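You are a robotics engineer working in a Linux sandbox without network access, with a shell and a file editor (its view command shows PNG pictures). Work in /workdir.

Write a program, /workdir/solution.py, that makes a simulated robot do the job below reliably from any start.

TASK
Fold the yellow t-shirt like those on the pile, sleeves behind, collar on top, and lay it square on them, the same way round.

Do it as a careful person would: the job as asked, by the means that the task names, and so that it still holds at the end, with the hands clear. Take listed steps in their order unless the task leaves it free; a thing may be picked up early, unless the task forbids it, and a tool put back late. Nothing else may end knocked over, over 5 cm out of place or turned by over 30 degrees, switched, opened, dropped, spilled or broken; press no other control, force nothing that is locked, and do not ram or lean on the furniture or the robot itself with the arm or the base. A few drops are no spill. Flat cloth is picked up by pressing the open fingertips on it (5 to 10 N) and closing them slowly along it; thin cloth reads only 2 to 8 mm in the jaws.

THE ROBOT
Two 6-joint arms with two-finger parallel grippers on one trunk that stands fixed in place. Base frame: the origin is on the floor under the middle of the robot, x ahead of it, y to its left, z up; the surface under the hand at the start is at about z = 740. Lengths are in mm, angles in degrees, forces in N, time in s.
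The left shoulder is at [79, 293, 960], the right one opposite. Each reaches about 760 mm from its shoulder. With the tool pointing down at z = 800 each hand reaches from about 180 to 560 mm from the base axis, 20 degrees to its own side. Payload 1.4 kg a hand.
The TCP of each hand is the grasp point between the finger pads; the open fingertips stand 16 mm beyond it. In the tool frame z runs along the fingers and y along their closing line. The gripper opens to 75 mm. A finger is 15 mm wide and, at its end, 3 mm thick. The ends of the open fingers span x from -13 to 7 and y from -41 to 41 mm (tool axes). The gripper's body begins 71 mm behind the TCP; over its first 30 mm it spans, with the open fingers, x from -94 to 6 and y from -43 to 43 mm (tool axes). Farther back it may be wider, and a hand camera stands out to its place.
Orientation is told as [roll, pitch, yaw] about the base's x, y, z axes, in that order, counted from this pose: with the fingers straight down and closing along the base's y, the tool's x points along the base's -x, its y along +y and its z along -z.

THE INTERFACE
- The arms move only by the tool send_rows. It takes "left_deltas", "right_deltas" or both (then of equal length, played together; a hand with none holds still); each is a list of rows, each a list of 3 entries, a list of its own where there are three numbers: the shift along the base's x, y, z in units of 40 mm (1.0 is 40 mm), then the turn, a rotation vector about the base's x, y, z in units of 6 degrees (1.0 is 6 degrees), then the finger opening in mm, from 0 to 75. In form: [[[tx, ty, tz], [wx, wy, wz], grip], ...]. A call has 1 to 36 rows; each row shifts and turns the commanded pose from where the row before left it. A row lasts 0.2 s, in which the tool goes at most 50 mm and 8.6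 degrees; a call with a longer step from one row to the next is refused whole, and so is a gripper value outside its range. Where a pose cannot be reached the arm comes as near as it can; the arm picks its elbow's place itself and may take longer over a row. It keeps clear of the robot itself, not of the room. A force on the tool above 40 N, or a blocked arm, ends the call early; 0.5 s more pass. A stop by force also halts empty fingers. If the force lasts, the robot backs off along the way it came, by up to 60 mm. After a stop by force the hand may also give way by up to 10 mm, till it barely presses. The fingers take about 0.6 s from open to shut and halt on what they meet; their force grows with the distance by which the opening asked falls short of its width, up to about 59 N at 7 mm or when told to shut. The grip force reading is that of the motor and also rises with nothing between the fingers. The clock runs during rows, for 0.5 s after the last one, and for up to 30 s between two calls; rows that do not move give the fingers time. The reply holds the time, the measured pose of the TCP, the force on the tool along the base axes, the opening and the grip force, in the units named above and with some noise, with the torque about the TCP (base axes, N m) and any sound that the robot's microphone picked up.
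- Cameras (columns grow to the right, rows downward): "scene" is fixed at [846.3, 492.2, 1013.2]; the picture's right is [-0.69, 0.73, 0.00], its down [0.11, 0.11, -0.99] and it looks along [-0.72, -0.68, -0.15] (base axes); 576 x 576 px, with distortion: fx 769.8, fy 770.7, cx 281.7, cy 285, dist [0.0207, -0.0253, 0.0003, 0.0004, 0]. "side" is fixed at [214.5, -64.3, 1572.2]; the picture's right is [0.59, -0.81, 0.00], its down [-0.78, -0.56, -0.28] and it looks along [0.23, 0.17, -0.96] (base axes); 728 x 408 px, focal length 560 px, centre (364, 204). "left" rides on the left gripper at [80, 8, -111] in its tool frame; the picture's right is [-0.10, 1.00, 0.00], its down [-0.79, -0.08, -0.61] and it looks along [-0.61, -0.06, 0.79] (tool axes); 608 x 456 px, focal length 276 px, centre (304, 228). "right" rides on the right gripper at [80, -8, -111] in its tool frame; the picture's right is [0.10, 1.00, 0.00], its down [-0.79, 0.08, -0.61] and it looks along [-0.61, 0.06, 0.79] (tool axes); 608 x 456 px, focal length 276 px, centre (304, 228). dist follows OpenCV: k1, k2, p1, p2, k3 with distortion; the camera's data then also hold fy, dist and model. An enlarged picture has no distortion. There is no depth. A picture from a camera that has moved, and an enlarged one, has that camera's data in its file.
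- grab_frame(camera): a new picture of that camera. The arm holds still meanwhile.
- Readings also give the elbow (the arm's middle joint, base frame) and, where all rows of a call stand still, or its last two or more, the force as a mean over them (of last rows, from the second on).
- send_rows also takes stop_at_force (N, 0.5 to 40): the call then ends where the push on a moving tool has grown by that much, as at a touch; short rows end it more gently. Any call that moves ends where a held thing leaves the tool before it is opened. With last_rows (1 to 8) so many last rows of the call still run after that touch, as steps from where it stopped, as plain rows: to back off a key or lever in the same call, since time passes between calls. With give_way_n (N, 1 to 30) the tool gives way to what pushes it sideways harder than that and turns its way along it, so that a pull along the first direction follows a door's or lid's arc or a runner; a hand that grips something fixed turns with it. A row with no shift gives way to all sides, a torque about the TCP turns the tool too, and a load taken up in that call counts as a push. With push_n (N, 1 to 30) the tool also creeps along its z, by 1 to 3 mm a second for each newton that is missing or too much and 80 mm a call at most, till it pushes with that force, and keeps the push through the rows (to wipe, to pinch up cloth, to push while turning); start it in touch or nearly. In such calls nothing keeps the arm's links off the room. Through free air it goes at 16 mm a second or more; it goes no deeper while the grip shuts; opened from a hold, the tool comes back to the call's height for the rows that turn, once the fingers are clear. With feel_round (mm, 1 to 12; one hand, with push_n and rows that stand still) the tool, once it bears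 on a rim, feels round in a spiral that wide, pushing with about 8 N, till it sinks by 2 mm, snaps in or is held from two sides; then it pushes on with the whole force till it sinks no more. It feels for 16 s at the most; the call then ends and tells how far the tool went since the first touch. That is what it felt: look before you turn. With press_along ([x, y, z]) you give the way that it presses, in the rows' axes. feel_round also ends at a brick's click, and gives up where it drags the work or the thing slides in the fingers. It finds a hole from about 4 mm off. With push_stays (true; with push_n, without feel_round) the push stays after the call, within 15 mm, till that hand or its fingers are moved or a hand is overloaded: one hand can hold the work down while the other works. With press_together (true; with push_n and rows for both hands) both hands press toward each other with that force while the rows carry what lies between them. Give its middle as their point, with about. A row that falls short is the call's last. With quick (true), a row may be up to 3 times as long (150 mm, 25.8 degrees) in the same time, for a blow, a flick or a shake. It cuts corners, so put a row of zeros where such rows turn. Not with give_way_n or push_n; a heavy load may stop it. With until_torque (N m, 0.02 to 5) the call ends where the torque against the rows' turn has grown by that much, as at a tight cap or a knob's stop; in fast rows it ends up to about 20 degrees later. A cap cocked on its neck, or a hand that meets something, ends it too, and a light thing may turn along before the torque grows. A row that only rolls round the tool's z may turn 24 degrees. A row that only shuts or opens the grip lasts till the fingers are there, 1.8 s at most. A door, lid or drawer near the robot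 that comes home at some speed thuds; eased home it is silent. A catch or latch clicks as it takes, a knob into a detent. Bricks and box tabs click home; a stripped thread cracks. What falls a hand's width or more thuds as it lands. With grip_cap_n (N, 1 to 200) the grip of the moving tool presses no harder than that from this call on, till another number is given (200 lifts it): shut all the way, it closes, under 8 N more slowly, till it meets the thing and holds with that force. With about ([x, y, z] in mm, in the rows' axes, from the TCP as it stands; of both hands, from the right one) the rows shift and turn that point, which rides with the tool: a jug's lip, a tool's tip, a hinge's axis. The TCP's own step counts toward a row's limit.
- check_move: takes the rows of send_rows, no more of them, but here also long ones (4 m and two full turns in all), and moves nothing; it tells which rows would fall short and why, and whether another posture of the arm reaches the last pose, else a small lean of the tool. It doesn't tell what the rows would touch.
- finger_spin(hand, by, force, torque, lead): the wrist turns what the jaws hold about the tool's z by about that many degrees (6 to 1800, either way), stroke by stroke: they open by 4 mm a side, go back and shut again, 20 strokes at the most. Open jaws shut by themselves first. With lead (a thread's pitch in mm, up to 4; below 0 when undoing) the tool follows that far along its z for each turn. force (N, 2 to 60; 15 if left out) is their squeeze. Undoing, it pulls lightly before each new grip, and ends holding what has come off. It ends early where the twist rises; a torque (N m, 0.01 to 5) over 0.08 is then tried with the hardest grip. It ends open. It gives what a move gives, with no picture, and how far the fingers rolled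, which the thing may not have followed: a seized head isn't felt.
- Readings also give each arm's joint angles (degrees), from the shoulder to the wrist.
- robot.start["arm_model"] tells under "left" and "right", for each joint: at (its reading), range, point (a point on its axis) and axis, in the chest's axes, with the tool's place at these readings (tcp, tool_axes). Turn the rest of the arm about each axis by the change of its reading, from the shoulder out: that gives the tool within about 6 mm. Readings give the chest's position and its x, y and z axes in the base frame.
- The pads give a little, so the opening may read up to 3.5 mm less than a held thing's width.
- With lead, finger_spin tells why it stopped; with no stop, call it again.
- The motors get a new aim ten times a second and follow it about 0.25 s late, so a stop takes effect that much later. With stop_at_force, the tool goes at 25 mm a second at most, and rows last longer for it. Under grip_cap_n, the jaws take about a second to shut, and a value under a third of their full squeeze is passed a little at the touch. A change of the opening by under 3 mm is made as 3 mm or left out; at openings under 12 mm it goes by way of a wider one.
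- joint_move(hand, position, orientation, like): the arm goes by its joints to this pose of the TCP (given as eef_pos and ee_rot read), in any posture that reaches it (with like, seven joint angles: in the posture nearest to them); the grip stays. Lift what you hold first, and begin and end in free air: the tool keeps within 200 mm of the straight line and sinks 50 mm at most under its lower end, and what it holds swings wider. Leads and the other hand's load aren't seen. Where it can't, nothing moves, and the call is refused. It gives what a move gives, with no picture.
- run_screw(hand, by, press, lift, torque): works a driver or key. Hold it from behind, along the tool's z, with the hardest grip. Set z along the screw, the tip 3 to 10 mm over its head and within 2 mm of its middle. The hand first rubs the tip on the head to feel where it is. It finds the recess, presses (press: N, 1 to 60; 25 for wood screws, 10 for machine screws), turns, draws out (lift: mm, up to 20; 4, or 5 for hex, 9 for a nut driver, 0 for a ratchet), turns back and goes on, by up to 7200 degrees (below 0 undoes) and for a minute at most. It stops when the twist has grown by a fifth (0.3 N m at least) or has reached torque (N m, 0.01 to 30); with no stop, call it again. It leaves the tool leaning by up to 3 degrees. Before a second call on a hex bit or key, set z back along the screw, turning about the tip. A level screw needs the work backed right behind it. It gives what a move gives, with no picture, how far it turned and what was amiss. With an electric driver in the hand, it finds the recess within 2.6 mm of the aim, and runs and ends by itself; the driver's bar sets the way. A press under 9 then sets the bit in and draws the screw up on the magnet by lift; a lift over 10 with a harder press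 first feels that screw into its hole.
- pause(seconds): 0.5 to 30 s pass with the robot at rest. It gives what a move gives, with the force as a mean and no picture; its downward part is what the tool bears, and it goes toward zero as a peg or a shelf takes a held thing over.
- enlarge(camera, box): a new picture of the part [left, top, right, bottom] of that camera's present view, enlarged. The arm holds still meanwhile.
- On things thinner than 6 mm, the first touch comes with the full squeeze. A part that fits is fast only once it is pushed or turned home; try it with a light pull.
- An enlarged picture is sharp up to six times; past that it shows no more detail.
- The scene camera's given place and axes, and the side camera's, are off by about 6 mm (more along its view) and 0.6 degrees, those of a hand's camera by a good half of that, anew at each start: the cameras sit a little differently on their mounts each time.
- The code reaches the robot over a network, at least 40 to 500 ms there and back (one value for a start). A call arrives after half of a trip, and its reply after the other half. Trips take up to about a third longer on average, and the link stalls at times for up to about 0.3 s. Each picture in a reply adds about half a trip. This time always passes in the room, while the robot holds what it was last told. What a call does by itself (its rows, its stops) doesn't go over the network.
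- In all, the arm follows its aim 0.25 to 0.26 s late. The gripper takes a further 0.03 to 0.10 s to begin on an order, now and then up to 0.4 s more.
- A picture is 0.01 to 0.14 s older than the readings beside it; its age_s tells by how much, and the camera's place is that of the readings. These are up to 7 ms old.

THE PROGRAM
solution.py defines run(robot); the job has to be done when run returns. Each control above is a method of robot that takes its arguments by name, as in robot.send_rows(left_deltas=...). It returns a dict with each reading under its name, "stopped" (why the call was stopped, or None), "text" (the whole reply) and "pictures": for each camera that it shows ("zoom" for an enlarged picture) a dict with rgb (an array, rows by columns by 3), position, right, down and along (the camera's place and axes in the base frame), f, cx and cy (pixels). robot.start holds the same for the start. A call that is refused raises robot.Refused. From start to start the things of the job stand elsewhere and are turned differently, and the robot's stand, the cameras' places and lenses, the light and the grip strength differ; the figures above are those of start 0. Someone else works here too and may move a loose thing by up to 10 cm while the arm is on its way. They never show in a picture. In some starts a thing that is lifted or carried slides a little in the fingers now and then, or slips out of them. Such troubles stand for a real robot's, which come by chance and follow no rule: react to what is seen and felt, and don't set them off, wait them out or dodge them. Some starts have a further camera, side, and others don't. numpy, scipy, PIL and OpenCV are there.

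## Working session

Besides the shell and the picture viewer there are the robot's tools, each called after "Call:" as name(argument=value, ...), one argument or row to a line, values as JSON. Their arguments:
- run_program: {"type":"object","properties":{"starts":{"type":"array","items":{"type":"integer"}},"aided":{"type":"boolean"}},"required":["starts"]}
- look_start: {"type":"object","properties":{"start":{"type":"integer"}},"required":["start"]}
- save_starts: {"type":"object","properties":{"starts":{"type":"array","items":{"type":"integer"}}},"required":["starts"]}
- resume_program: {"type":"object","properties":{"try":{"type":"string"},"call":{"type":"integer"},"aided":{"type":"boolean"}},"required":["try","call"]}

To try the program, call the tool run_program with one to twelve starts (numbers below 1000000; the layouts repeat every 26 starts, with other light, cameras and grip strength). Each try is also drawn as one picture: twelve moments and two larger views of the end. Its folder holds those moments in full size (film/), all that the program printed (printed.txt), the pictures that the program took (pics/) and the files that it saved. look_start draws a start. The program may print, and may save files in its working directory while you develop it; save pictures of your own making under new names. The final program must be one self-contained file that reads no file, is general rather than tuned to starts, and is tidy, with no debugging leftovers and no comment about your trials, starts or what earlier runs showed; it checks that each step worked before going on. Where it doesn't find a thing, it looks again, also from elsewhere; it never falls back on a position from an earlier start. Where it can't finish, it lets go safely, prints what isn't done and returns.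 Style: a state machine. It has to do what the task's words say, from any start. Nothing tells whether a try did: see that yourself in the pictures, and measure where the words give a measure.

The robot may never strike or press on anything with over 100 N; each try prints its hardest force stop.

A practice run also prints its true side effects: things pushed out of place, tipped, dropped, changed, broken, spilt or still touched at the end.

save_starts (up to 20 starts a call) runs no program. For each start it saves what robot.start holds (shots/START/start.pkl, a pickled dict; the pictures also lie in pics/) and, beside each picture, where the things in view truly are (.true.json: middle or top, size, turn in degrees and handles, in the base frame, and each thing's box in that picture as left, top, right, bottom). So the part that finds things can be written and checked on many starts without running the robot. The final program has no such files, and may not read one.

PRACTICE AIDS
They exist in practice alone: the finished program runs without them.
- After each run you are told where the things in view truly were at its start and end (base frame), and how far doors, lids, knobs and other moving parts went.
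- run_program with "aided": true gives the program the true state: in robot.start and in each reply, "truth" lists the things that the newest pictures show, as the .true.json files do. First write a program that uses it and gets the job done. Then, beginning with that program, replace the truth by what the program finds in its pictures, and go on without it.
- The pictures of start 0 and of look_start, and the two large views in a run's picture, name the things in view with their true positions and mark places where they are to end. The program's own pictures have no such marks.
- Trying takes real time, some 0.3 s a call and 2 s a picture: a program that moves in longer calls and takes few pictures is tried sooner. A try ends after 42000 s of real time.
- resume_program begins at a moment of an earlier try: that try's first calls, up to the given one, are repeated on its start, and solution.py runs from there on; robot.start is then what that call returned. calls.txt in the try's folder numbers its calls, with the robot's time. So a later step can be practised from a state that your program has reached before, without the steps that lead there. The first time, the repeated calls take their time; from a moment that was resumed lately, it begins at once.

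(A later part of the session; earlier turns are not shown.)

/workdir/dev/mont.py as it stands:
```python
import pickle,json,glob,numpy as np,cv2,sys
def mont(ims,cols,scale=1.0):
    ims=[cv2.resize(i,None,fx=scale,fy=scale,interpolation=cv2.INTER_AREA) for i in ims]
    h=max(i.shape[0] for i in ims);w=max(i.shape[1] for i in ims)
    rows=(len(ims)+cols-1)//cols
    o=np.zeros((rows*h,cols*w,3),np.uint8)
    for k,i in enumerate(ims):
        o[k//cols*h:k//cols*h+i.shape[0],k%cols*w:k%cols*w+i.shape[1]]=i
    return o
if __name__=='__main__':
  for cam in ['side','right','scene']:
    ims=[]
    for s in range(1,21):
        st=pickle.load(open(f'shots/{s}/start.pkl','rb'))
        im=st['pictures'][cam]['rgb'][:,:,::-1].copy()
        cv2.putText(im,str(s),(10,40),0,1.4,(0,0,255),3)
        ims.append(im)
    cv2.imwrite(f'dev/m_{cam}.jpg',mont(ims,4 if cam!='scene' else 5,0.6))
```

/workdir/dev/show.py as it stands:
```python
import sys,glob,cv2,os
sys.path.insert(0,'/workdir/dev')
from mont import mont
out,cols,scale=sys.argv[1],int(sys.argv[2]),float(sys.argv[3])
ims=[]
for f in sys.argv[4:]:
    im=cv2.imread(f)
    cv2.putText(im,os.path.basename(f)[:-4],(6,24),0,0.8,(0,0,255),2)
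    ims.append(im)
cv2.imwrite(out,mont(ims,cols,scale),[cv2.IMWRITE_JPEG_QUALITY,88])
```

View /workdir/dev/v.jpg

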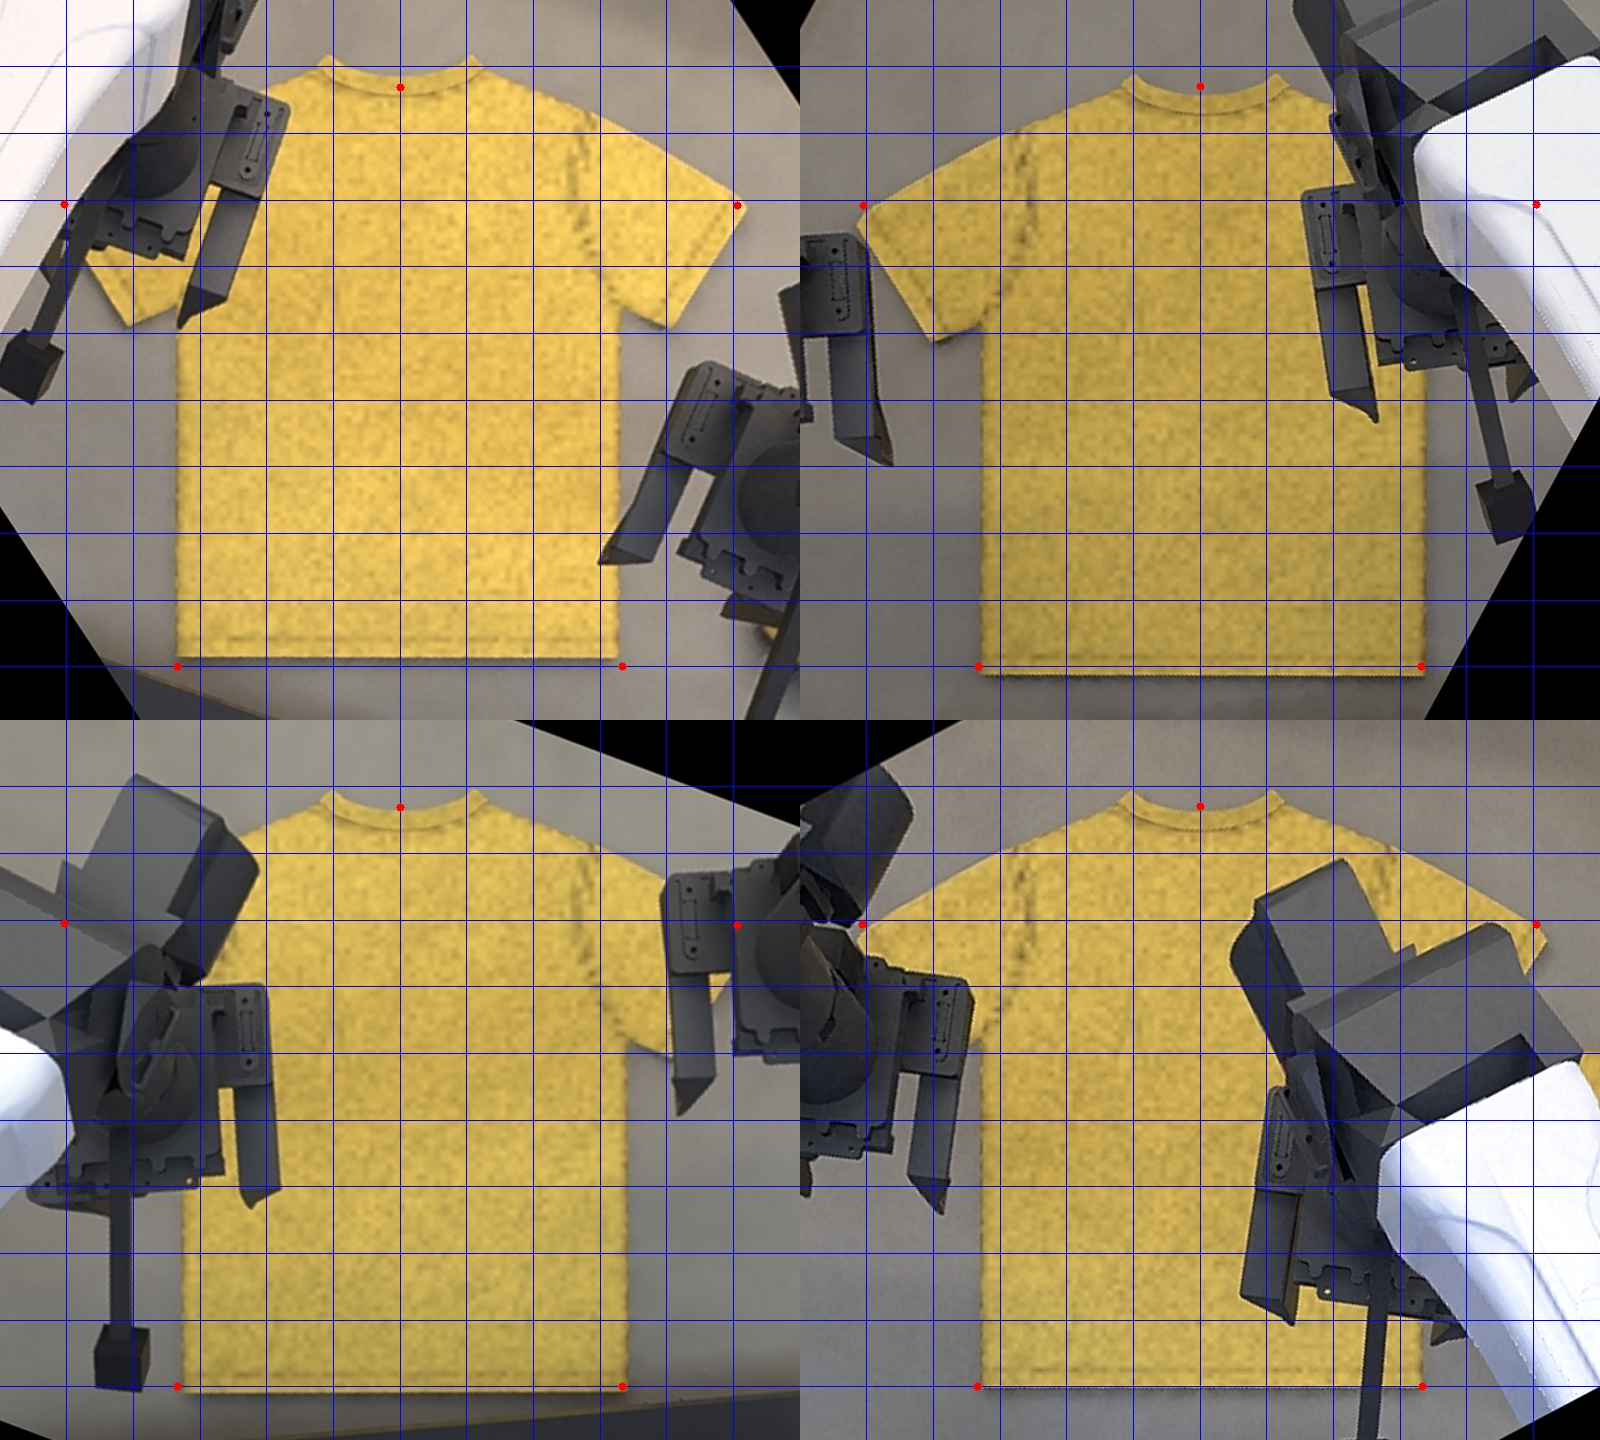

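```bash
cd /workdir; cat > solution.py <<'E'
import numpy as np, time, os, sys, json, pickle
from scipy.spatial.transform import Rotation as Rot
def pose(r,h):
    return np.array(r[h+'_eef_pos'],float), Rot.from_euler('xyz',r[h+'_ee_rot'],degrees=True)
def run(robot):
    S={'r':robot.start}; log=[]
    t0=time.time(); print('wall',t0)
    cmd={h:list(pose(robot.start,h)) for h in ('left','right')}
    def go(T):
        n=1;D={}
        for h,(p,e,g) in T.items():
            R=Rot.from_euler('xyz',e,degrees=True)
            d=np.array(p)-cmd[h][0]; w=(R*cmd[h][1].inv()).as_rotvec(degrees=True)
            n=max(n,int(np.ceil(max(np.linalg.norm(d)/35,np.linalg.norm(w)/7)))); D[h]=(d,w,g)
            cmd[h]=[np.array(p,float),R]
        r=robot.send_rows(**{h+'_deltas':[[(d/n/40).tolist(),(w/n/6).tolist(),g]]*n+[[[0,0,0],[0,0,0],g]] for h,(d,w,g) in D.items()})
        S['r']=r
        for h in T: print(h,T[h],'->',r[h+'_eef_pos'],r[h+'_ee_rot'],r[h+'_joint angles'],r[h+'_ft_force'],r['stopped'],r['clock'])
        if r['stopped']: print(r['text'])
    def pic(c):
        r=robot.grab_frame(camera=c)
        log.append(dict(cam=c,pic=r['pictures'][c],r={k:v for k,v in S['r'].items() if k not in('pictures',)},cmd=cmd.get(c,[0])[0]))
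    print(robot.check_move(left_deltas=[[[10,0,0],[0,0,0],75]]))
    poses=[([300,160,1100],[0,0,0],0),([300,160,1100],[0,-20,-20],0),([420,150,1120],[0,-5,-15],0),([330,120,950],[0,0,0],75),([330,120,950],[0,0,-40],0),
           ([450,150,1000],[0,0,-30],0),([250,140,880],[0,0,0],30),([250,140,820],[0,0,0],30),([520,220,860],[0,-15,0],30),([600,140,860],[0,-35,0],30),([420,200,1000],[0,0,-80],0),([300,330,1050],[0,0,0],0)]
    for p,e,g in poses:
        go({'left':(p,e,g),'right':([p[0],-p[1],p[2]+(40 if p[2]<870 and p[0]>400 else 0)],[-e[0],e[1],-e[2]],g)})
        pic('left');pic('right')
    pic('side')
    pickle.dump(dict(log=log,start=robot.start),open('log.pkl','wb'))
    print('wall',time.time(),time.time()-t0)
E
```

```text
(no output)
```

Call:
run_program(
  starts=[0,26,52,78,4,30],
  aided=true,
)

```text
start 0: the program ran to its end; ended at 43 s after 38 calls; force stops 0; side effects: none; picture: runs/005_start0/film.png
truly, at the start (base frame, mm): yellow t-shirt middle [519.0, 19.0, 742.0], its own corners (two of the hem, then the upper outer ends) [[313.0, -179.0, 742.0], [266.0, 151.0, 742.0], [597.0, 285.0, 743.0], [668.0, -215.0, 743.0]], the middle of its top edge [720.0, 47.0, 742.0], 100% lying open; folded yellow t-shirt middle [456.0, -316.0, 792.0], turned -99.0 degrees; folded yellow t-shirt middle [458.0, -329.0, 771.0], turned -98.0 degrees; folded yellow t-shirt middle [464.0, -325.0, 750.0], turned -100.0 degrees
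truly, at the end (base frame, mm): yellow t-shirt middle [519.0, 19.0, 742.0], its own corners (two of the hem, then the upper outer ends) [[313.0, -179.0, 742.0], [266.0, 151.0, 742.0], [597.0, 285.0, 743.0], [668.0, -215.0, 743.0]], the middle of its top edge [720.0, 47.0, 742.0], 100% lying open; folded yellow t-shirt middle [456.0, -316.0, 792.0], turned -99.0 degrees; folded yellow t-shirt middle [458.0, -329.0, 771.0], turned -98.0 degrees; folded yellow t-shirt middle [464.0, -325.0, 750.0], turned -100.0 degrees
 120, 950], [0, 0, -40], 0) -> [322.5, 134.0, 867.6] [0.0, -4.3, -40.1] [33.1, 18.6, 0.0, 108.4, 48.7, 89.5, -7.0] [-2.7, 1.8, -0.6] None 14.9
right ([330, -120, 950], [0, 0, 40], 0) -> [301.0, -94.5, 866.1] [0.3, -3.5, 40.4] [40.3, 20.7, 0.0, 105.9, 49.8, 89.7, -0.1] [-0.5, -1.0, -0.9] None 14.9
left ([450, 150, 1000], [0, 0, -30], 0) -> [445.6, 157.7, 921.6] [0.3, -6.0, -31.2] [21.0, 36.5, 0.0, 68.9, 68.6, 89.2, -10.1] [-5.6, 1.8, -0.9] None 18.1
right ([450, -150, 1000], [0, 0, 30], 0) -> [426.2, -119.3, 921.8] [0.2, -5.5, 31.2] [26.5, 36.4, 0.0, 68.9, 69.1, 89.4, -4.7] [-5.3, -2.2, -2.1] None 18.1
left ([250, 140, 880], [0, 0, 0], 30) -> [241.4, 149.1, 797.2] [0.0, -2.8, -2.5] [35.1, 13.8, 0.0, 134.6, 29.3, 91.6, 32.6] [1.7, -1.6, -1.4] None 21.8
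right ([250, -140, 880], [0, 0, 0], 30) -> [223.7, -110.8, 797.8] [0.3, -2.8, 2.6] [43.5, 15.4, 0.0, 132.1, 30.1, 91.6, 40.9] [2.2, 2.2, -1.0] None 21.8
left ([250, 140, 820], [0, 0, 0], 30) -> [244.2, 147.1, 766.7] [-0.8, -4.1, -1.6] [35.0, 19.0, 0.0, 137.3, 19.9, 91.6, 33.3] [0.5, 0.2, 1.8] None 24.4
right ([250, -140, 820], [0, 0, 0], 30) -> [225.5, -108.9, 766.4] [1.2, -3.8, 1.9] [43.6, 20.6, 0.0, 134.9, 20.9, 91.6, 41.5] [-0.5, 0.2, 1.9] None 24.4
left ([520, 220, 860], [0, -15, 0], 30) -> [515.0, 228.0, 807.9] [-0.3, -21.2, -1.0] [9.2, 40.1, 0.0, 90.6, 28.2, 92.6, 7.6] [-4.7, 1.2, 0.3] None 28.5
right ([520, -220, 900], [0, -15, 0], 30) -> [494.6, -189.4, 845.5] [0.9, -20.5, 1.0] [14.4, 34.7, 0.0, 90.2, 34.9, 93.8, 12.6] [-5.1, -2.1, -0.6] None 28.5
left ([600, 140, 860], [0, -35, 0], 30) -> [586.3, 151.8, 802.5] [0.5, -38.6, -2.8] [17.7, 47.1, 0.0, 85.4, 10.0, 99.7, 11.8] [-4.4, 1.4, 1.3] None 31.7
right ([600, -140, 900], [0, -35, 0], 30) -> [567.9, -108.9, 841.2] [-0.3, -38.0, 3.0] [23.1, 43.2, 0.0, 82.2, 18.4, 102.5, 16.1] [-5.3, -2.2, -0.7] None 31.7
left ([420, 200, 1000], [0, 0, -80], 0) -> [412.4, 209.8, 928.2] [-2.2, -4.5, -80.0] [18.2, 25.1, 0.0, 85.0, 69.7, 85.0, -61.9] [-0.3, 0.4, -1.3] None 36.6
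right ([420, -200, 1000], [0, 0, 80], 0) -> [394.0, -172.0, 928.0] [2.0, -3.5, 80.4] [24.9, 24.6, 0.0, 85.9, 69.2, 86.0, -55.6] [-0.1, -1.0, -1.1] None 36.6
left ([300, 330, 1050], [0, 0, 0], 0) -> [300.5, 337.6, 989.4] [-0.9, -4.9, -2.8] [-8.2, -1.2, 0.0, 103.0, 73.5, 88.2, -11.0] [3.6, -0.3, 1.1] None 41.4
right ([300, -330, 1050], [0, 0, 0], 0) -> [282.0, -300.7, 991.2] [1.2, -4.8, 2.8] [-0.6, -5.6, 0.0, 106.8, 74.1, 88.5, -3.4] [3.8, 0.0, 1.0] None 41.4
wall 1798923933.7028174 42.090940952301025

start 26: the program ran to its end; ended at 38 s after 38 calls; force stops 0; side effects: none; picture: runs/005_start26/film.png
truly, at the start (base frame, mm): yellow t-shirt middle [519.0, 19.0, 742.0], its own corners (two of the hem, then the upper outer ends) [[313.0, -179.0, 742.0], [266.0, 151.0, 742.0], [597.0, 285.0, 743.0], [668.0, -215.0, 743.0]], the middle of its top edge [720.0, 47.0, 742.0], 100% lying open; folded yellow t-shirt middle [456.0, -316.0, 792.0], turned -99.0 degrees; folded yellow t-shirt middle [458.0, -329.0, 771.0], turned -98.0 degrees; folded yellow t-shirt middle [464.0, -325.0, 750.0], turned -100.0 degrees
truly, at the end (base frame, mm): yellow t-shirt middle [519.0, 19.0, 742.0], its own corners (two of the hem, then the upper outer ends) [[313.0, -179.0, 742.0], [266.0, 151.0, 742.0], [597.0, 285.0, 743.0], [668.0, -215.0, 743.0]], the middle of its top edge [720.0, 47.0, 742.0], 100% lying open; folded yellow t-shirt middle [456.0, -316.0, 792.0], turned -99.0 degrees; folded yellow t-shirt middle [458.0, -329.0, 771.0], turned -98.0 degrees; folded yellow t-shirt middle [464.0, -325.0, 750.0], turned -100.0 degrees
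0, 120, 950], [0, 0, -40], 0) -> [289.8, 132.6, 878.0] [-0.4, -3.1, -40.0] [36.3, 13.6, 0.0, 112.6, 50.7, 89.4, -3.7] [-1.7, 1.6, 0.2] None 13.0
right ([330, -120, 950], [0, 0, 40], 0) -> [298.6, -101.3, 869.5] [0.4, -4.1, 40.6] [39.6, 18.8, 0.0, 107.8, 49.3, 89.5, -1.0] [-3.4, -1.6, -0.2] None 13.0
left ([450, 150, 1000], [0, 0, -30], 0) -> [416.5, 157.5, 931.2] [-0.1, -5.2, -31.0] [22.4, 30.5, 0.0, 76.2, 68.2, 89.2, -8.5] [-4.8, 2.7, -0.9] None 15.7
right ([450, -150, 1000], [0, 0, 30], 0) -> [421.2, -125.4, 920.0] [0.2, -5.6, 31.6] [26.1, 34.5, 0.0, 72.5, 67.5, 89.2, -5.5] [-5.0, -2.9, -1.5] None 15.7
left ([250, 140, 880], [0, 0, 0], 30) -> [211.3, 151.0, 807.2] [-0.5, -2.2, -1.8] [38.2, 7.4, 0.0, 139.6, 30.9, 90.9, 36.4] [2.8, -1.7, -0.7] None 19.1
right ([250, -140, 880], [0, 0, 0], 30) -> [217.2, -116.4, 798.0] [0.6, -3.2, 2.5] [43.7, 13.5, 0.0, 134.6, 29.1, 91.7, 41.1] [2.2, 1.6, -1.5] None 19.1
left ([250, 140, 820], [0, 0, 0], 30) -> [209.4, 151.0, 764.9] [-0.5, -2.5, -1.6] [38.6, 15.7, 0.0, 143.4, 18.6, 91.1, 37.0] [0.1, 0.8, 0.9] None 21.2
right ([250, -140, 820], [0, 0, 0], 30) -> [218.6, -115.1, 765.6] [1.1, -3.9, 2.2] [43.7, 19.3, 0.0, 137.2, 19.8, 91.8, 41.5] [0.9, 0.5, 1.3] None 21.2
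left ([520, 220, 860], [0, -15, 0], 30) -> [484.4, 226.3, 807.3] [-0.7, -20.1, -0.7] [9.9, 35.1, 0.0, 99.1, 25.8, 92.5, 8.7] [-5.4, 0.8, 0.3] None 24.9
right ([520, -220, 900], [0, -15, 0], 30) -> [488.8, -192.2, 845.6] [0.9, -20.5, 1.3] [14.3, 33.4, 0.0, 92.3, 34.1, 93.6, 12.1] [-4.7, -1.0, 0.4] None 24.9
left ([600, 140, 860], [0, -35, 0], 30) -> [555.5, 149.7, 802.0] [0.0, -37.6, -2.5] [19.0, 42.2, 0.0, 94.1, 7.4, 100.0, 13.2] [-3.3, 1.6, 0.6] None 27.6
right ([600, -140, 900], [0, -35, 0], 30) -> [560.8, -119.9, 844.9] [-0.7, -38.2, 3.3] [22.4, 40.6, 0.0, 86.1, 16.9, 102.4, 15.3] [-4.7, -1.8, 0.9] None 27.6
left ([420, 200, 1000], [0, 0, -80], 0) -> [381.0, 207.9, 929.3] [-2.3, -3.4, -80.1] [20.5, 19.2, 0.0, 93.1, 68.0, 85.9, -59.7] [0.0, -0.1, -1.4] None 32.1
right ([420, -200, 1000], [0, 0, 80], 0) -> [389.3, -176.6, 928.8] [2.3, -3.6, 80.7] [24.5, 23.3, 0.0, 87.5, 69.1, 85.8, -56.3] [-0.6, -0.1, -0.9] None 32.1
left ([300, 330, 1050], [0, 0, 0], 0) -> [270.9, 335.9, 990.1] [-1.3, -4.4, -2.6] [-9.0, -7.0, 0.0, 108.2, 74.7, 87.8, -11.6] [2.7, -0.7, 1.3] None 36.4
right ([300, -330, 1050], [0, 0, 0], 0) -> [275.6, -302.0, 992.0] [1.3, -5.4, 2.8] [-1.0, -7.5, 0.0, 108.2, 74.1, 88.3, -3.8] [1.4, -0.1, 1.4] None 36.4
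wall 1798923927.0502958 35.59658169746399

start 52: the program ran to its end; ended at 37 s after 38 calls; force stops 0; side effects: none; picture: runs/005_start52/film.png
truly, at the start (base frame, mm): yellow t-shirt middle [519.0, 19.0, 742.0], its own corners (two of the hem, then the upper outer ends) [[313.0, -179.0, 742.0], [266.0, 151.0, 742.0], [597.0, 285.0, 743.0], [668.0, -215.0, 743.0]], the middle of its top edge [720.0, 47.0, 742.0], 100% lying open; folded yellow t-shirt middle [456.0, -316.0, 792.0], turned -99.0 degrees; folded yellow t-shirt middle [458.0, -329.0, 771.0], turned -98.0 degrees; folded yellow t-shirt middle [464.0, -325.0, 750.0], turned -100.0 degrees
truly, at the end (base frame, mm): yellow t-shirt middle [519.0, 19.0, 742.0], its own corners (two of the hem, then the upper outer ends) [[313.0, -179.0, 742.0], [266.0, 151.0, 742.0], [597.0, 285.0, 743.0], [668.0, -215.0, 743.0]], the middle of its top edge [720.0, 47.0, 742.0], 100% lying open; folded yellow t-shirt middle [456.0, -316.0, 792.0], turned -99.0 degrees; folded yellow t-shirt middle [458.0, -329.0, 771.0], turned -98.0 degrees; folded yellow t-shirt middle [464.0, -325.0, 750.0], turned -100.0 degrees
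120, 950], [0, 0, -40], 0) -> [287.9, 136.1, 876.2] [-0.4, -3.2, -40.4] [36.0, 13.0, 0.0, 113.8, 50.1, 89.4, -4.3] [-1.0, 1.9, -0.3] None 12.8
right ([330, -120, 950], [0, 0, 40], 0) -> [297.6, -111.3, 871.5] [0.5, -3.6, 40.6] [38.4, 17.6, 0.0, 108.9, 49.9, 89.4, -2.2] [-2.0, -2.0, -1.2] None 12.8
left ([450, 150, 1000], [0, 0, -30], 0) -> [411.3, 160.3, 930.6] [0.0, -5.3, -31.0] [22.3, 29.0, 0.0, 78.6, 67.2, 89.2, -8.6] [-4.9, 2.2, -1.5] None 15.4
right ([450, -150, 1000], [0, 0, 30], 0) -> [420.7, -137.0, 925.5] [0.1, -5.7, 31.1] [24.7, 32.9, 0.0, 73.7, 67.7, 89.3, -6.4] [-4.1, -1.9, -1.8] None 15.4
left ([250, 140, 880], [0, 0, 0], 30) -> [207.2, 153.2, 806.0] [-0.2, -2.2, -2.2] [38.6, 7.0, 0.0, 140.5, 30.6, 91.1, 36.4] [1.7, -0.3, -1.2] None 18.6
right ([250, -140, 880], [0, 0, 0], 30) -> [217.6, -127.2, 802.1] [0.4, -2.8, 2.5] [41.9, 11.8, 0.0, 135.6, 30.2, 91.5, 39.3] [2.6, 1.8, -1.1] None 18.6
left ([250, 140, 820], [0, 0, 0], 30) -> [208.0, 151.8, 765.8] [-0.5, -2.9, -1.5] [38.8, 14.9, 0.0, 144.0, 18.5, 91.3, 37.2] [-0.1, 0.7, 0.7] None 20.6
right ([250, -140, 820], [0, 0, 0], 30) -> [218.6, -125.9, 766.2] [1.0, -3.6, 1.9] [41.9, 18.2, 0.0, 138.7, 19.7, 91.6, 39.9] [0.5, -0.8, 1.1] None 20.6
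left ([520, 220, 860], [0, -15, 0], 30) -> [482.6, 226.5, 806.0] [-0.8, -20.4, -0.8] [9.9, 34.7, 0.0, 100.1, 24.8, 92.4, 8.5] [-5.0, 0.1, -0.1] None 24.2
right ([520, -220, 900], [0, -15, 0], 30) -> [491.0, -204.6, 846.1] [0.8, -20.5, 0.9] [12.7, 33.2, 0.0, 92.5, 34.0, 93.4, 11.0] [-3.8, -1.4, -0.3] None 24.2
left ([600, 140, 860], [0, -35, 0], 30) -> [553.2, 151.4, 804.6] [0.2, -37.9, -2.6] [18.9, 41.2, 0.0, 95.3, 6.8, 100.1, 13.0] [-4.2, 1.7, 0.4] None 26.7
right ([600, -140, 900], [0, -35, 0], 30) -> [561.8, -127.0, 843.2] [-0.3, -38.2, 2.8] [21.5, 40.2, 0.0, 87.1, 16.0, 101.7, 14.9] [-3.8, -2.3, 0.1] None 26.7
left ([420, 200, 1000], [0, 0, -80], 0) -> [379.4, 210.4, 931.0] [-2.3, -3.8, -80.0] [20.0, 18.4, 0.0, 93.7, 67.9, 85.5, -60.1] [0.1, 0.1, -1.5] None 31.2
right ([420, -200, 1000], [0, 0, 80], 0) -> [388.7, -187.6, 930.8] [2.4, -3.6, 80.4] [22.9, 22.3, 0.0, 88.4, 69.4, 85.6, -57.5] [-1.0, -0.5, -1.2] None 31.2
left ([300, 330, 1050], [0, 0, 0], 0) -> [268.6, 337.6, 992.1] [-1.0, -4.7, -2.7] [-9.3, -7.7, 0.0, 108.4, 74.9, 88.1, -12.0] [2.2, -0.5, 0.7] None 35.5
right ([300, -330, 1050], [0, 0, 0], 0) -> [276.8, -313.7, 992.7] [1.1, -5.0, 2.7] [-3.6, -6.9, 0.0, 107.4, 74.6, 88.4, -6.3] [2.7, -0.2, 1.2] None 35.5
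wall 1798923922.5673823 33.9175500869751

start 78: the program ran to its end; ended at 29 s after 38 calls; force stops 0; side effects: none; picture: runs/005_start78/film.png
truly, at the start (base frame, mm): yellow t-shirt middle [519.0, 19.0, 742.0], its own corners (two of the hem, then the upper outer ends) [[313.0, -178.0, 742.0], [266.0, 151.0, 742.0], [597.0, 285.0, 743.0], [668.0, -215.0, 743.0]], the middle of its top edge [720.0, 48.0, 742.0], 100% lying open; folded yellow t-shirt middle [456.0, -315.0, 792.0], turned -99.0 degrees; folded yellow t-shirt middle [458.0, -329.0, 771.0], turned -98.0 degrees; folded yellow t-shirt middle [464.0, -325.0, 750.0], turned -100.0 degrees
truly, at the end (base frame, mm): yellow t-shirt middle [519.0, 19.0, 742.0], its own corners (two of the hem, then the upper outer ends) [[313.0, -178.0, 742.0], [266.0, 151.0, 742.0], [597.0, 285.0, 743.0], [668.0, -215.0, 743.0]], the middle of its top edge [720.0, 48.0, 742.0], 100% lying open; folded yellow t-shirt middle [456.0, -315.0, 792.0], turned -99.0 degrees; folded yellow t-shirt middle [458.0, -329.0, 771.0], turned -98.0 degrees; folded yellow t-shirt middle [464.0, -325.0, 750.0], turned -100.0 degrees
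left ([330, 120, 950], [0, 0, -40], 0) -> [314.0, 152.3, 873.2] [0.5, -3.1, -39.8] [31.5, 15.8, 0.0, 110.9, 50.2, 90.0, -8.3] [0.3, -0.3, 0.0] None 10.0
right ([330, -120, 950], [0, 0, 40], 0) -> [303.1, -87.0, 864.6] [0.0, -3.9, 40.5] [41.1, 21.9, 0.0, 104.6, 49.6, 90.1, 0.7] [-1.7, -2.3, -1.2] None 10.0
left ([450, 150, 1000], [0, 0, -30], 0) -> [434.2, 178.4, 928.7] [0.6, -4.9, -31.1] [19.2, 33.0, 0.0, 73.0, 69.1, 89.6, -11.9] [-4.6, 1.6, -2.0] None 12.2
right ([450, -150, 1000], [0, 0, 30], 0) -> [425.8, -112.4, 918.6] [-0.1, -5.6, 31.6] [27.4, 37.1, 0.0, 68.5, 68.8, 89.7, -4.1] [-4.4, -2.4, -1.8] None 12.2
left ([250, 140, 880], [0, 0, 0], 30) -> [230.4, 171.1, 802.6] [0.3, -2.1, -2.2] [32.2, 9.5, 0.0, 138.5, 30.3, 91.3, 30.0] [1.7, 0.0, -0.5] None 14.8
right ([250, -140, 880], [0, 0, 0], 30) -> [222.9, -103.5, 793.7] [0.0, -3.1, 3.1] [45.1, 17.0, 0.0, 131.2, 29.6, 92.1, 42.0] [2.5, 1.9, 0.0] None 14.8
left ([250, 140, 820], [0, 0, 0], 30) -> [232.2, 169.3, 765.4] [-0.2, -3.1, -1.5] [32.3, 16.5, 0.0, 141.7, 19.0, 91.4, 30.7] [0.2, 0.3, 1.6] None 16.3
right ([250, -140, 820], [0, 0, 0], 30) -> [226.0, -100.1, 767.5] [0.8, -4.3, 2.1] [45.2, 21.3, 0.0, 133.2, 21.8, 92.3, 43.0] [0.3, -1.2, 1.8] None 16.3
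left ([520, 220, 860], [0, -15, 0], 30) -> [506.6, 248.1, 806.8] [0.2, -20.7, -0.7] [6.9, 38.4, 0.0, 93.8, 27.3, 92.4, 5.8] [-4.0, 0.0, 0.3] None 19.3
right ([520, -220, 900], [0, -15, 0], 30) -> [497.2, -177.4, 848.3] [0.7, -20.9, 1.2] [16.0, 35.5, 0.0, 88.3, 35.8, 94.6, 13.9] [-4.7, -0.6, -0.2] None 19.3
left ([600, 140, 860], [0, -35, 0], 30) -> [576.5, 169.8, 802.9] [0.8, -37.9, -2.7] [16.1, 44.6, 0.0, 89.6, 8.8, 99.0, 10.7] [-4.2, 2.2, 1.6] None 21.4
right ([600, -140, 900], [0, -35, 0], 30) -> [567.1, -102.6, 844.8] [-1.0, -38.6, 3.3] [24.2, 43.1, 0.0, 81.7, 18.7, 103.8, 16.7] [-4.5, -2.0, 1.3] None 21.4
left ([420, 200, 1000], [0, 0, -80], 0) -> [403.7, 228.0, 928.8] [-1.8, -4.0, -79.8] [16.2, 22.0, 0.0, 89.3, 68.5, 85.7, -63.7] [0.2, 1.2, -1.4] None 25.2
right ([420, -200, 1000], [0, 0, 80], 0) -> [396.1, -162.4, 933.0] [1.2, -4.1, 80.5] [26.1, 24.8, 0.0, 84.4, 69.4, 86.0, -54.5] [1.2, -0.5, -1.4] None 25.2
left ([300, 330, 1050], [0, 0, 0], 0) -> [291.4, 356.3, 990.1] [-0.5, -4.7, -2.6] [-12.1, -2.2, 0.0, 103.8, 74.0, 88.3, -14.7] [2.5, 0.5, 2.4] None 28.8
right ([300, -330, 1050], [0, 0, 0], 0) -> [282.9, -287.0, 994.2] [0.9, -5.4, 3.2] [2.7, -6.0, 0.0, 106.4, 74.2, 89.0, -0.5] [2.6, 0.9, 1.5] None 28.8
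wall 1798923921.8206322 29.87885880470276

start 4: the program ran to its end; ended at 30 s after 38 calls; force stops 0; side effects: none; picture: runs/005_start4/film.png
truly, at the start (base frame, mm): yellow t-shirt middle [430.0, 33.0, 742.0], its own corners (two of the hem, then the upper outer ends) [[202.0, -138.0, 742.0], [195.0, 195.0, 742.0], [540.0, 288.0, 743.0], [550.0, -217.0, 743.0]], the middle of its top edge [633.0, 37.0, 742.0], 100% lying open; folded yellow t-shirt middle [444.0, -409.0, 792.0], turned -104.0 degrees; folded yellow t-shirt middle [445.0, -422.0, 771.0], turned -103.0 degrees; folded yellow t-shirt middle [451.0, -415.0, 750.0], turned -106.0 degrees
truly, at the end (base frame, mm): yellow t-shirt middle [430.0, 33.0, 742.0], its own corners (two of the hem, then the upper outer ends) [[202.0, -138.0, 742.0], [195.0, 195.0, 742.0], [540.0, 288.0, 743.0], [550.0, -217.0, 743.0]], the middle of its top edge [633.0, 37.0, 742.0], 100% lying open; folded yellow t-shirt middle [444.0, -409.0, 792.0], turned -104.0 degrees; folded yellow t-shirt middle [445.0, -422.0, 771.0], turned -103.0 degrees; folded yellow t-shirt middle [451.0, -415.0, 750.0], turned -106.0 degrees
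30, 120, 950], [0, 0, -40], 0) -> [318.3, 134.4, 868.3] [-0.2, -4.0, -40.1] [33.3, 18.2, 0.0, 108.9, 49.0, 89.3, -6.8] [-1.2, 1.8, -0.8] None 10.3
right ([330, -120, 950], [0, 0, 40], 0) -> [301.0, -100.6, 870.1] [0.4, -4.0, 40.2] [39.5, 19.2, 0.0, 107.0, 49.7, 89.5, -0.7] [-2.6, -1.7, 0.4] None 10.3
left ([450, 150, 1000], [0, 0, -30], 0) -> [442.5, 158.7, 922.8] [0.1, -5.9, -31.2] [21.0, 35.7, 0.0, 69.8, 68.6, 89.0, -10.2] [-5.1, 0.5, -1.2] None 12.4
right ([450, -150, 1000], [0, 0, 30], 0) -> [423.3, -124.2, 922.3] [0.0, -5.7, 31.4] [26.2, 35.0, 0.0, 71.2, 68.1, 89.5, -5.2] [-4.1, -2.1, -1.7] None 12.4
left ([250, 140, 880], [0, 0, 0], 30) -> [236.7, 152.5, 798.4] [-0.4, -2.8, -2.5] [34.9, 12.3, 0.0, 136.1, 29.0, 91.2, 32.3] [2.6, -0.3, -1.0] None 15.0
right ([250, -140, 880], [0, 0, 0], 30) -> [220.2, -118.7, 798.0] [-0.1, -2.9, 2.7] [43.1, 14.2, 0.0, 133.8, 29.9, 91.9, 40.4] [1.9, 1.4, -1.8] None 15.0
left ([250, 140, 820], [0, 0, 0], 30) -> [239.4, 149.8, 766.4] [-1.0, -4.0, -1.9] [35.0, 18.1, 0.0, 138.8, 19.3, 91.3, 33.1] [0.4, 1.0, 1.6] None 16.5
right ([250, -140, 820], [0, 0, 0], 30) -> [222.5, -115.6, 766.6] [0.8, -4.0, 1.8] [43.2, 19.5, 0.0, 136.5, 20.5, 92.0, 41.3] [0.7, -0.7, 0.7] None 16.5
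left ([520, 220, 860], [0, -15, 0], 30) -> [512.8, 227.6, 810.4] [-0.5, -21.1, -1.1] [9.2, 39.5, 0.0, 90.9, 28.6, 92.4, 7.6] [-5.0, 0.3, 0.2] None 19.5
right ([520, -220, 900], [0, -15, 0], 30) -> [493.6, -193.3, 846.5] [0.9, -20.6, 0.9] [14.0, 34.1, 0.0, 90.8, 34.7, 93.7, 12.2] [-5.3, -0.6, 1.1] None 19.5
left ([600, 140, 860], [0, -35, 0], 30) -> [583.2, 151.4, 805.5] [0.6, -38.5, -3.2] [17.8, 46.3, 0.0, 86.1, 10.2, 99.6, 11.6] [-5.1, 2.0, 0.0] None 21.6
right ([600, -140, 900], [0, -35, 0], 30) -> [564.8, -118.3, 844.1] [-0.4, -38.2, 2.8] [22.3, 41.5, 0.0, 84.7, 17.4, 102.3, 15.6] [-4.3, -1.6, 0.6] None 21.6
left ([420, 200, 1000], [0, 0, -80], 0) -> [409.4, 210.3, 931.8] [-2.5, -4.5, -80.1] [18.2, 24.7, 0.0, 84.8, 70.7, 84.8, -62.0] [0.2, 0.5, -1.6] None 25.4
right ([420, -200, 1000], [0, 0, 80], 0) -> [392.2, -178.5, 932.0] [1.8, -3.6, 80.0] [24.1, 23.3, 0.0, 86.8, 69.4, 86.0, -56.0] [0.8, -1.2, -1.1] None 25.4
left ([300, 330, 1050], [0, 0, 0], 0) -> [297.9, 338.2, 993.8] [-1.2, -5.4, -2.9] [-8.6, -2.0, 0.0, 102.8, 74.2, 87.8, -11.5] [2.2, 0.4, 0.9] None 29.0
right ([300, -330, 1050], [0, 0, 0], 0) -> [279.7, -302.5, 993.1] [1.0, -4.9, 3.1] [-0.9, -6.2, 0.0, 106.8, 74.6, 88.7, -4.0] [3.0, 0.7, 2.0] None 29.0
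wall 1798923926.4186742 36.07730984687805

start 30: the program ran to its end; ended at 29 s after 38 calls; force stops 0; side effects: none; picture: runs/005_start30/film.png
truly, at the start (base frame, mm): yellow t-shirt middle [430.0, 33.0, 742.0], its own corners (two of the hem, then the upper outer ends) [[202.0, -138.0, 742.0], [195.0, 195.0, 742.0], [540.0, 288.0, 743.0], [550.0, -217.0, 743.0]], the middle of its top edge [633.0, 37.0, 742.0], 100% lying open; folded yellow t-shirt middle [444.0, -409.0, 792.0], turned -104.0 degrees; folded yellow t-shirt middle [445.0, -422.0, 771.0], turned -103.0 degrees
truly, at the end (base frame, mm): yellow t-shirt middle [430.0, 33.0, 742.0], its own corners (two of the hem, then the upper outer ends) [[202.0, -138.0, 742.0], [195.0, 195.0, 742.0], [540.0, 288.0, 743.0], [550.0, -217.0, 743.0]], the middle of its top edge [633.0, 37.0, 742.0], 100% lying open; folded yellow t-shirt middle [444.0, -409.0, 792.0], turned -104.0 degrees; folded yellow t-shirt middle [445.0, -422.0, 771.0], turned -103.0 degrees; folded yellow t-shirt middle [451.0, -415.0, 750.0], turned -106.0 degrees
330, 120, 950], [0, 0, -40], 0) -> [296.0, 120.6, 874.0] [-0.3, -3.6, -40.0] [37.3, 15.9, 0.0, 110.5, 49.9, 89.5, -2.7] [-1.3, 2.5, 0.1] None 10.3
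right ([330, -120, 950], [0, 0, 40], 0) -> [269.7, -78.9, 875.9] [-0.2, -3.7, 40.2] [46.0, 17.4, 0.0, 108.1, 50.9, 90.6, 5.8] [-2.7, -2.4, -0.1] None 10.3
left ([450, 150, 1000], [0, 0, -30], 0) -> [419.2, 145.8, 926.5] [-0.2, -5.4, -30.8] [23.7, 32.0, 0.0, 74.9, 67.8, 89.2, -7.1] [-3.7, 1.9, -0.8] None 12.3
right ([450, -150, 1000], [0, 0, 30], 0) -> [391.5, -102.9, 928.2] [-0.2, -5.3, 31.5] [30.9, 30.9, 0.0, 76.2, 67.6, 90.1, -0.6] [-4.4, -2.1, -1.4] None 12.3
left ([250, 140, 880], [0, 0, 0], 30) -> [214.8, 138.5, 802.7] [-0.6, -2.2, -2.5] [40.0, 10.3, 0.0, 137.5, 30.1, 90.9, 37.5] [2.5, -0.7, -1.3] None 14.9
right ([250, -140, 880], [0, 0, 0], 30) -> [189.7, -94.9, 803.5] [-0.4, -2.6, 2.7] [51.4, 13.0, 0.0, 133.6, 32.0, 92.2, 48.7] [3.4, 0.8, -0.9] None 14.9
left ([250, 140, 820], [0, 0, 0], 30) -> [215.7, 137.0, 766.0] [-1.1, -3.2, -1.8] [40.2, 17.0, 0.0, 140.8, 19.1, 91.1, 38.4] [0.6, 0.3, 2.1] None 16.3
right ([250, -140, 820], [0, 0, 0], 30) -> [190.1, -93.5, 765.3] [0.1, -3.2, 1.9] [51.6, 19.8, 0.0, 136.7, 21.4, 92.4, 49.6] [1.4, 0.2, 1.3] None 16.3
left ([520, 220, 860], [0, -15, 0], 30) -> [488.9, 214.2, 807.2] [-0.9, -20.5, -0.7] [11.4, 36.1, 0.0, 97.5, 26.1, 92.9, 10.1] [-3.7, 0.6, 0.3] None 19.3
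right ([520, -220, 900], [0, -15, 0], 30) -> [462.2, -170.9, 845.5] [0.5, -20.2, 1.3] [18.2, 29.8, 0.0, 97.9, 32.7, 95.2, 15.9] [-3.6, -0.5, 0.0] None 19.3
left ([600, 140, 860], [0, -35, 0], 30) -> [561.0, 137.5, 804.8] [0.2, -37.8, -2.9] [20.2, 43.5, 0.0, 91.2, 8.9, 100.7, 13.8] [-3.5, 2.4, 0.8] None 21.2
right ([600, -140, 900], [0, -35, 0], 30) -> [534.3, -96.5, 842.4] [-1.2, -37.7, 3.1] [26.5, 38.3, 0.0, 90.3, 16.4, 105.2, 19.0] [-4.8, -2.7, -0.1] None 21.2
left ([420, 200, 1000], [0, 0, -80], 0) -> [386.5, 197.4, 930.9] [-2.2, -3.8, -80.1] [21.6, 20.9, 0.0, 90.4, 68.6, 85.6, -58.6] [0.4, 0.1, -1.9] None 25.0
right ([420, -200, 1000], [0, 0, 80], 0) -> [361.0, -156.1, 931.0] [1.2, -3.1, 80.1] [29.8, 19.2, 0.0, 92.8, 67.0, 86.9, -50.3] [-0.3, 0.1, -1.9] None 25.0
left ([300, 330, 1050], [0, 0, 0], 0) -> [274.5, 324.3, 992.6] [-1.4, -4.6, -2.7] [-6.3, -6.7, 0.0, 107.3, 75.0, 87.9, -9.0] [2.3, -0.4, 1.0] None 28.6
right ([300, -330, 1050], [0, 0, 0], 0) -> [247.7, -279.5, 992.8] [1.0, -4.8, 3.1] [5.0, -13.0, 0.0, 112.5, 75.7, 89.2, 1.9] [2.1, 0.6, 1.1] None 28.6
wall 1798923926.0330324 37.378586530685425
```

```bash
cd /workdir; head -c 4500 runs/005_start0/printed.txt; python3 dev/show.py dev/v.jpg 4 0.7 $(ls runs/005_start0/pics/0*_left.png | tail -12)
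```

```text
wall 1798923891.6118774
{'stopped': None, 'text': 'left hand would fall short: row 1 (row 1: joint 4 at its end (1 is at the shoulder); short by 293.0 mm and 0.0 degrees; no clear posture reaches the last pose from here)', 'left hand would fall short': 'row 1 (row 1: joint 4 at its end (1 is at the shoulder); short by 293.0 mm and 0.0 degrees; no clear posture reaches the last pose from here)', 'truth': [{'name': 'yellow t-shirt', 'centre': [519.0, 19.0, 742.0], 'corners': [[266.0, 151.0, 742.0], [313.0, -179.0, 742.0], [668.0, -215.0, 743.0], [597.0, 285.0, 743.0]], 'top_z': 748.0, 'own_corners': [[313.0, -179.0, 742.0], [266.0, 151.0, 742.0], [597.0, 285.0, 743.0], [668.0, -215.0, 743.0]], 'lies_open': 1.0, 'neck': [720.0, 47.0, 742.0]}, {'name': 'folded yellow t-shirt', 'centre': [456.0, -316.0, 792.0], 'size': [189.0, 229.0, 21.0], 'yaw': -99.0, 'tilt': 0, 'foot_top_z': [782.0, 802.0]}, {'name': 'folded yellow t-shirt', 'centre': [458.0, -329.0, 771.0], 'size': [189.0, 229.0, 21.0], 'yaw': -98.0, 'tilt': 0, 'foot_top_z': [758.0, 783.0]}, {'name': 'folded yellow t-shirt', 'centre': [464.0, -325.0, 750.0], 'size': [189.0, 229.0, 21.0], 'yaw': -100.0, 'tilt': 0, 'foot_top_z': [738.0, 762.0]}], 'pictures': {}}
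left ([300, 160, 1100], [0, 0, 0], 0) -> [334.4, 164.7, 1017.5] [-0.2, -0.1, -0.9] [23.0, 17.1, 0.0, 76.3, 86.5, 89.8, 22.2] [-0.7, 1.6, -0.5] None 1.7
right ([300, -160, 1100], [0, 0, 0], 0) -> [307.8, -124.5, 1017.7] [0.2, 0.8, 0.1] [30.7, 16.4, 0.0, 77.3, 86.8, 89.4, 30.6] [-1.4, 0.4, -1.6] None 1.7
left ([300, 160, 1100], [0, -20, -20], 0) -> [325.1, 166.4, 1023.6] [-0.9, -18.7, -19.1] [26.5, -1.6, 0.0, 95.9, 67.0, 91.5, 7.0] [2.9, -1.7, 2.2] None 5.1
right ([300, -160, 1100], [0, -20, 20], 0) -> [307.1, -127.4, 1024.1] [1.0, -18.7, 19.4] [35.0, -0.5, 0.0, 94.7, 67.5, 93.9, 14.8] [2.2, 0.7, 1.0] None 5.1
left ([420, 150, 1120], [0, -5, -15], 0) -> [424.4, 155.8, 1038.4] [-0.1, -13.4, -16.0] [21.5, 27.8, 0.0, 55.4, 83.5, 91.1, 5.3] [-2.3, 0.5, -1.4] None 7.9
right ([420, -150, 1120], [0, -5, 15], 0) -> [403.1, -118.5, 1036.8] [0.5, -12.6, 16.0] [27.5, 27.4, 0.0, 56.2, 83.9, 92.0, 11.2] [-3.6, -1.1, -2.6] None 7.9
left ([330, 120, 950], [0, 0, 0], 75) -> [320.1, 133.5, 865.5] [-0.3, -3.3, -2.3] [29.6, 18.5, 0.0, 109.2, 49.2, 91.2, 27.2] [3.3, -0.8, -0.2] None 11.3
right ([330, -120, 950], [0, 0, 0], 75) -> [304.6, -89.8, 866.4] [0.4, -3.4, 2.4] [37.1, 20.6, 0.0, 106.0, 50.3, 91.6, 34.6] [2.4, 2.0, -0.6] None 11.3
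left ([330, 120, 950], [0, 0, -40], 0) -> [322.5, 134.0, 867.6] [0.0, -4.3, -40.1] [33.1, 18.6, 0.0, 108.4, 48.7, 89.5, -7.0] [-2.7, 1.8, -0.6] None 14.9
right ([330, -120, 950], [0, 0, 40], 0) -> [301.0, -94.5, 866.1] [0.3, -3.5, 40.4] [40.3, 20.7, 0.0, 105.9, 49.8, 89.7, -0.1] [-0.5, -1.0, -0.9] None 14.9
left ([450, 150, 1000], [0, 0, -30], 0) -> [445.6, 157.7, 921.6] [0.3, -6.0, -31.2] [21.0, 36.5, 0.0, 68.9, 68.6, 89.2, -10.1] [-5.6, 1.8, -0.9] None 18.1
right ([450, -150, 1000], [0, 0, 30], 0) -> [426.2, -119.3, 921.8] [0.2, -5.5, 31.2] [26.5, 36.4, 0.0, 68.9, 69.1, 89.4, -4.7] [-5.3, -2.2, -2.1] None 18.1
left ([250, 140, 880], [0, 0, 0], 30) -> [241.4, 149.1, 797.2] [0.0, -2.8, -2.5] [35.1, 13.8, 0.0, 134.6, 29.3, 91.6, 32.6] [1.7, -1.6, -1.4] None 21.8
right ([250, -140, 880], [0, 0, 0], 30) -> [223.7, -110.8, 797.8] [0.3, -2.8, 2.6] [43.5, 15.4, 0.0, 132.1, 30.1, 91.6, 40.9] [2.2, 2.2, -1.0] None 21.8
left ([250, 140, 820], [0, 0, 0], 30) -> [244.2, 147.1, 766.7] [-0.8, -4.1, -1.6] [35.0, 19.0, 0.0, 137.3, 19.9, 91.6, 33.3] [0.5, 0.2, 1.8] None 24.4
right ([250, -140, 820], [0, 0, 0], 30) -> [225.5, -108.9, 766.4] [1.2, -3.8, 1.9] [43.6, 20.6, 0.0, 134.9, 20.9, 91.6, 41.5] [-0.5, 0.2, 1.9] None 24.4
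left ([520, 220, 860], [0, -15, 0], 30) -> [515.0, 228.0, 807.9] [-0.3, -21.2, -1.0] [9.2, 40.1, 0.0, 90.6, 28.2, 92.6, 7.6] [-4.7, 1.2, 0.3] None 28.5
right ([520, -220, 900], [0, -15, 0], 30) -> [494.6, -189.4, 845.5] [0.9, -20.5, 1.0] [14.4, 34.7, 0.0, 90.2, 34.9, 93.8, 12.6] [-5.1, -2.1, -0.6] None 28.5
left ([600, 140, 860], [0, -35, 0], 30) -> [586.3, 151.8, 802.5] [0.5, -38.6, -2.8] [17.7, 47.1, 0.0, 85.4, 10.0, 99.7, 11.8] [-4.4, 1.4, 1.3] None 31.7
right ([600, -140, 900], [0, -35, 0], 30) -> [567.9, -108.9, 841.2] [-0.3, -38.0, 3.0] [23.1, 43.2, 0.0, 82.2, 18.4, 102.5, 16.1] [-5.3, -2.2, -0.7] None 31.7
left ([420, 200, 1000], [0, 0, -80], 0) -> [412.4, 209.8, 928.2] [-2.2, -4.5, -80.0] [18.2, 25.1, 0.0, 85.0, 69.7, 85.0, -61.9] [-0.3, 0.4, -1.3] None 36.6
right ([420, -200, 1000], [0,
```

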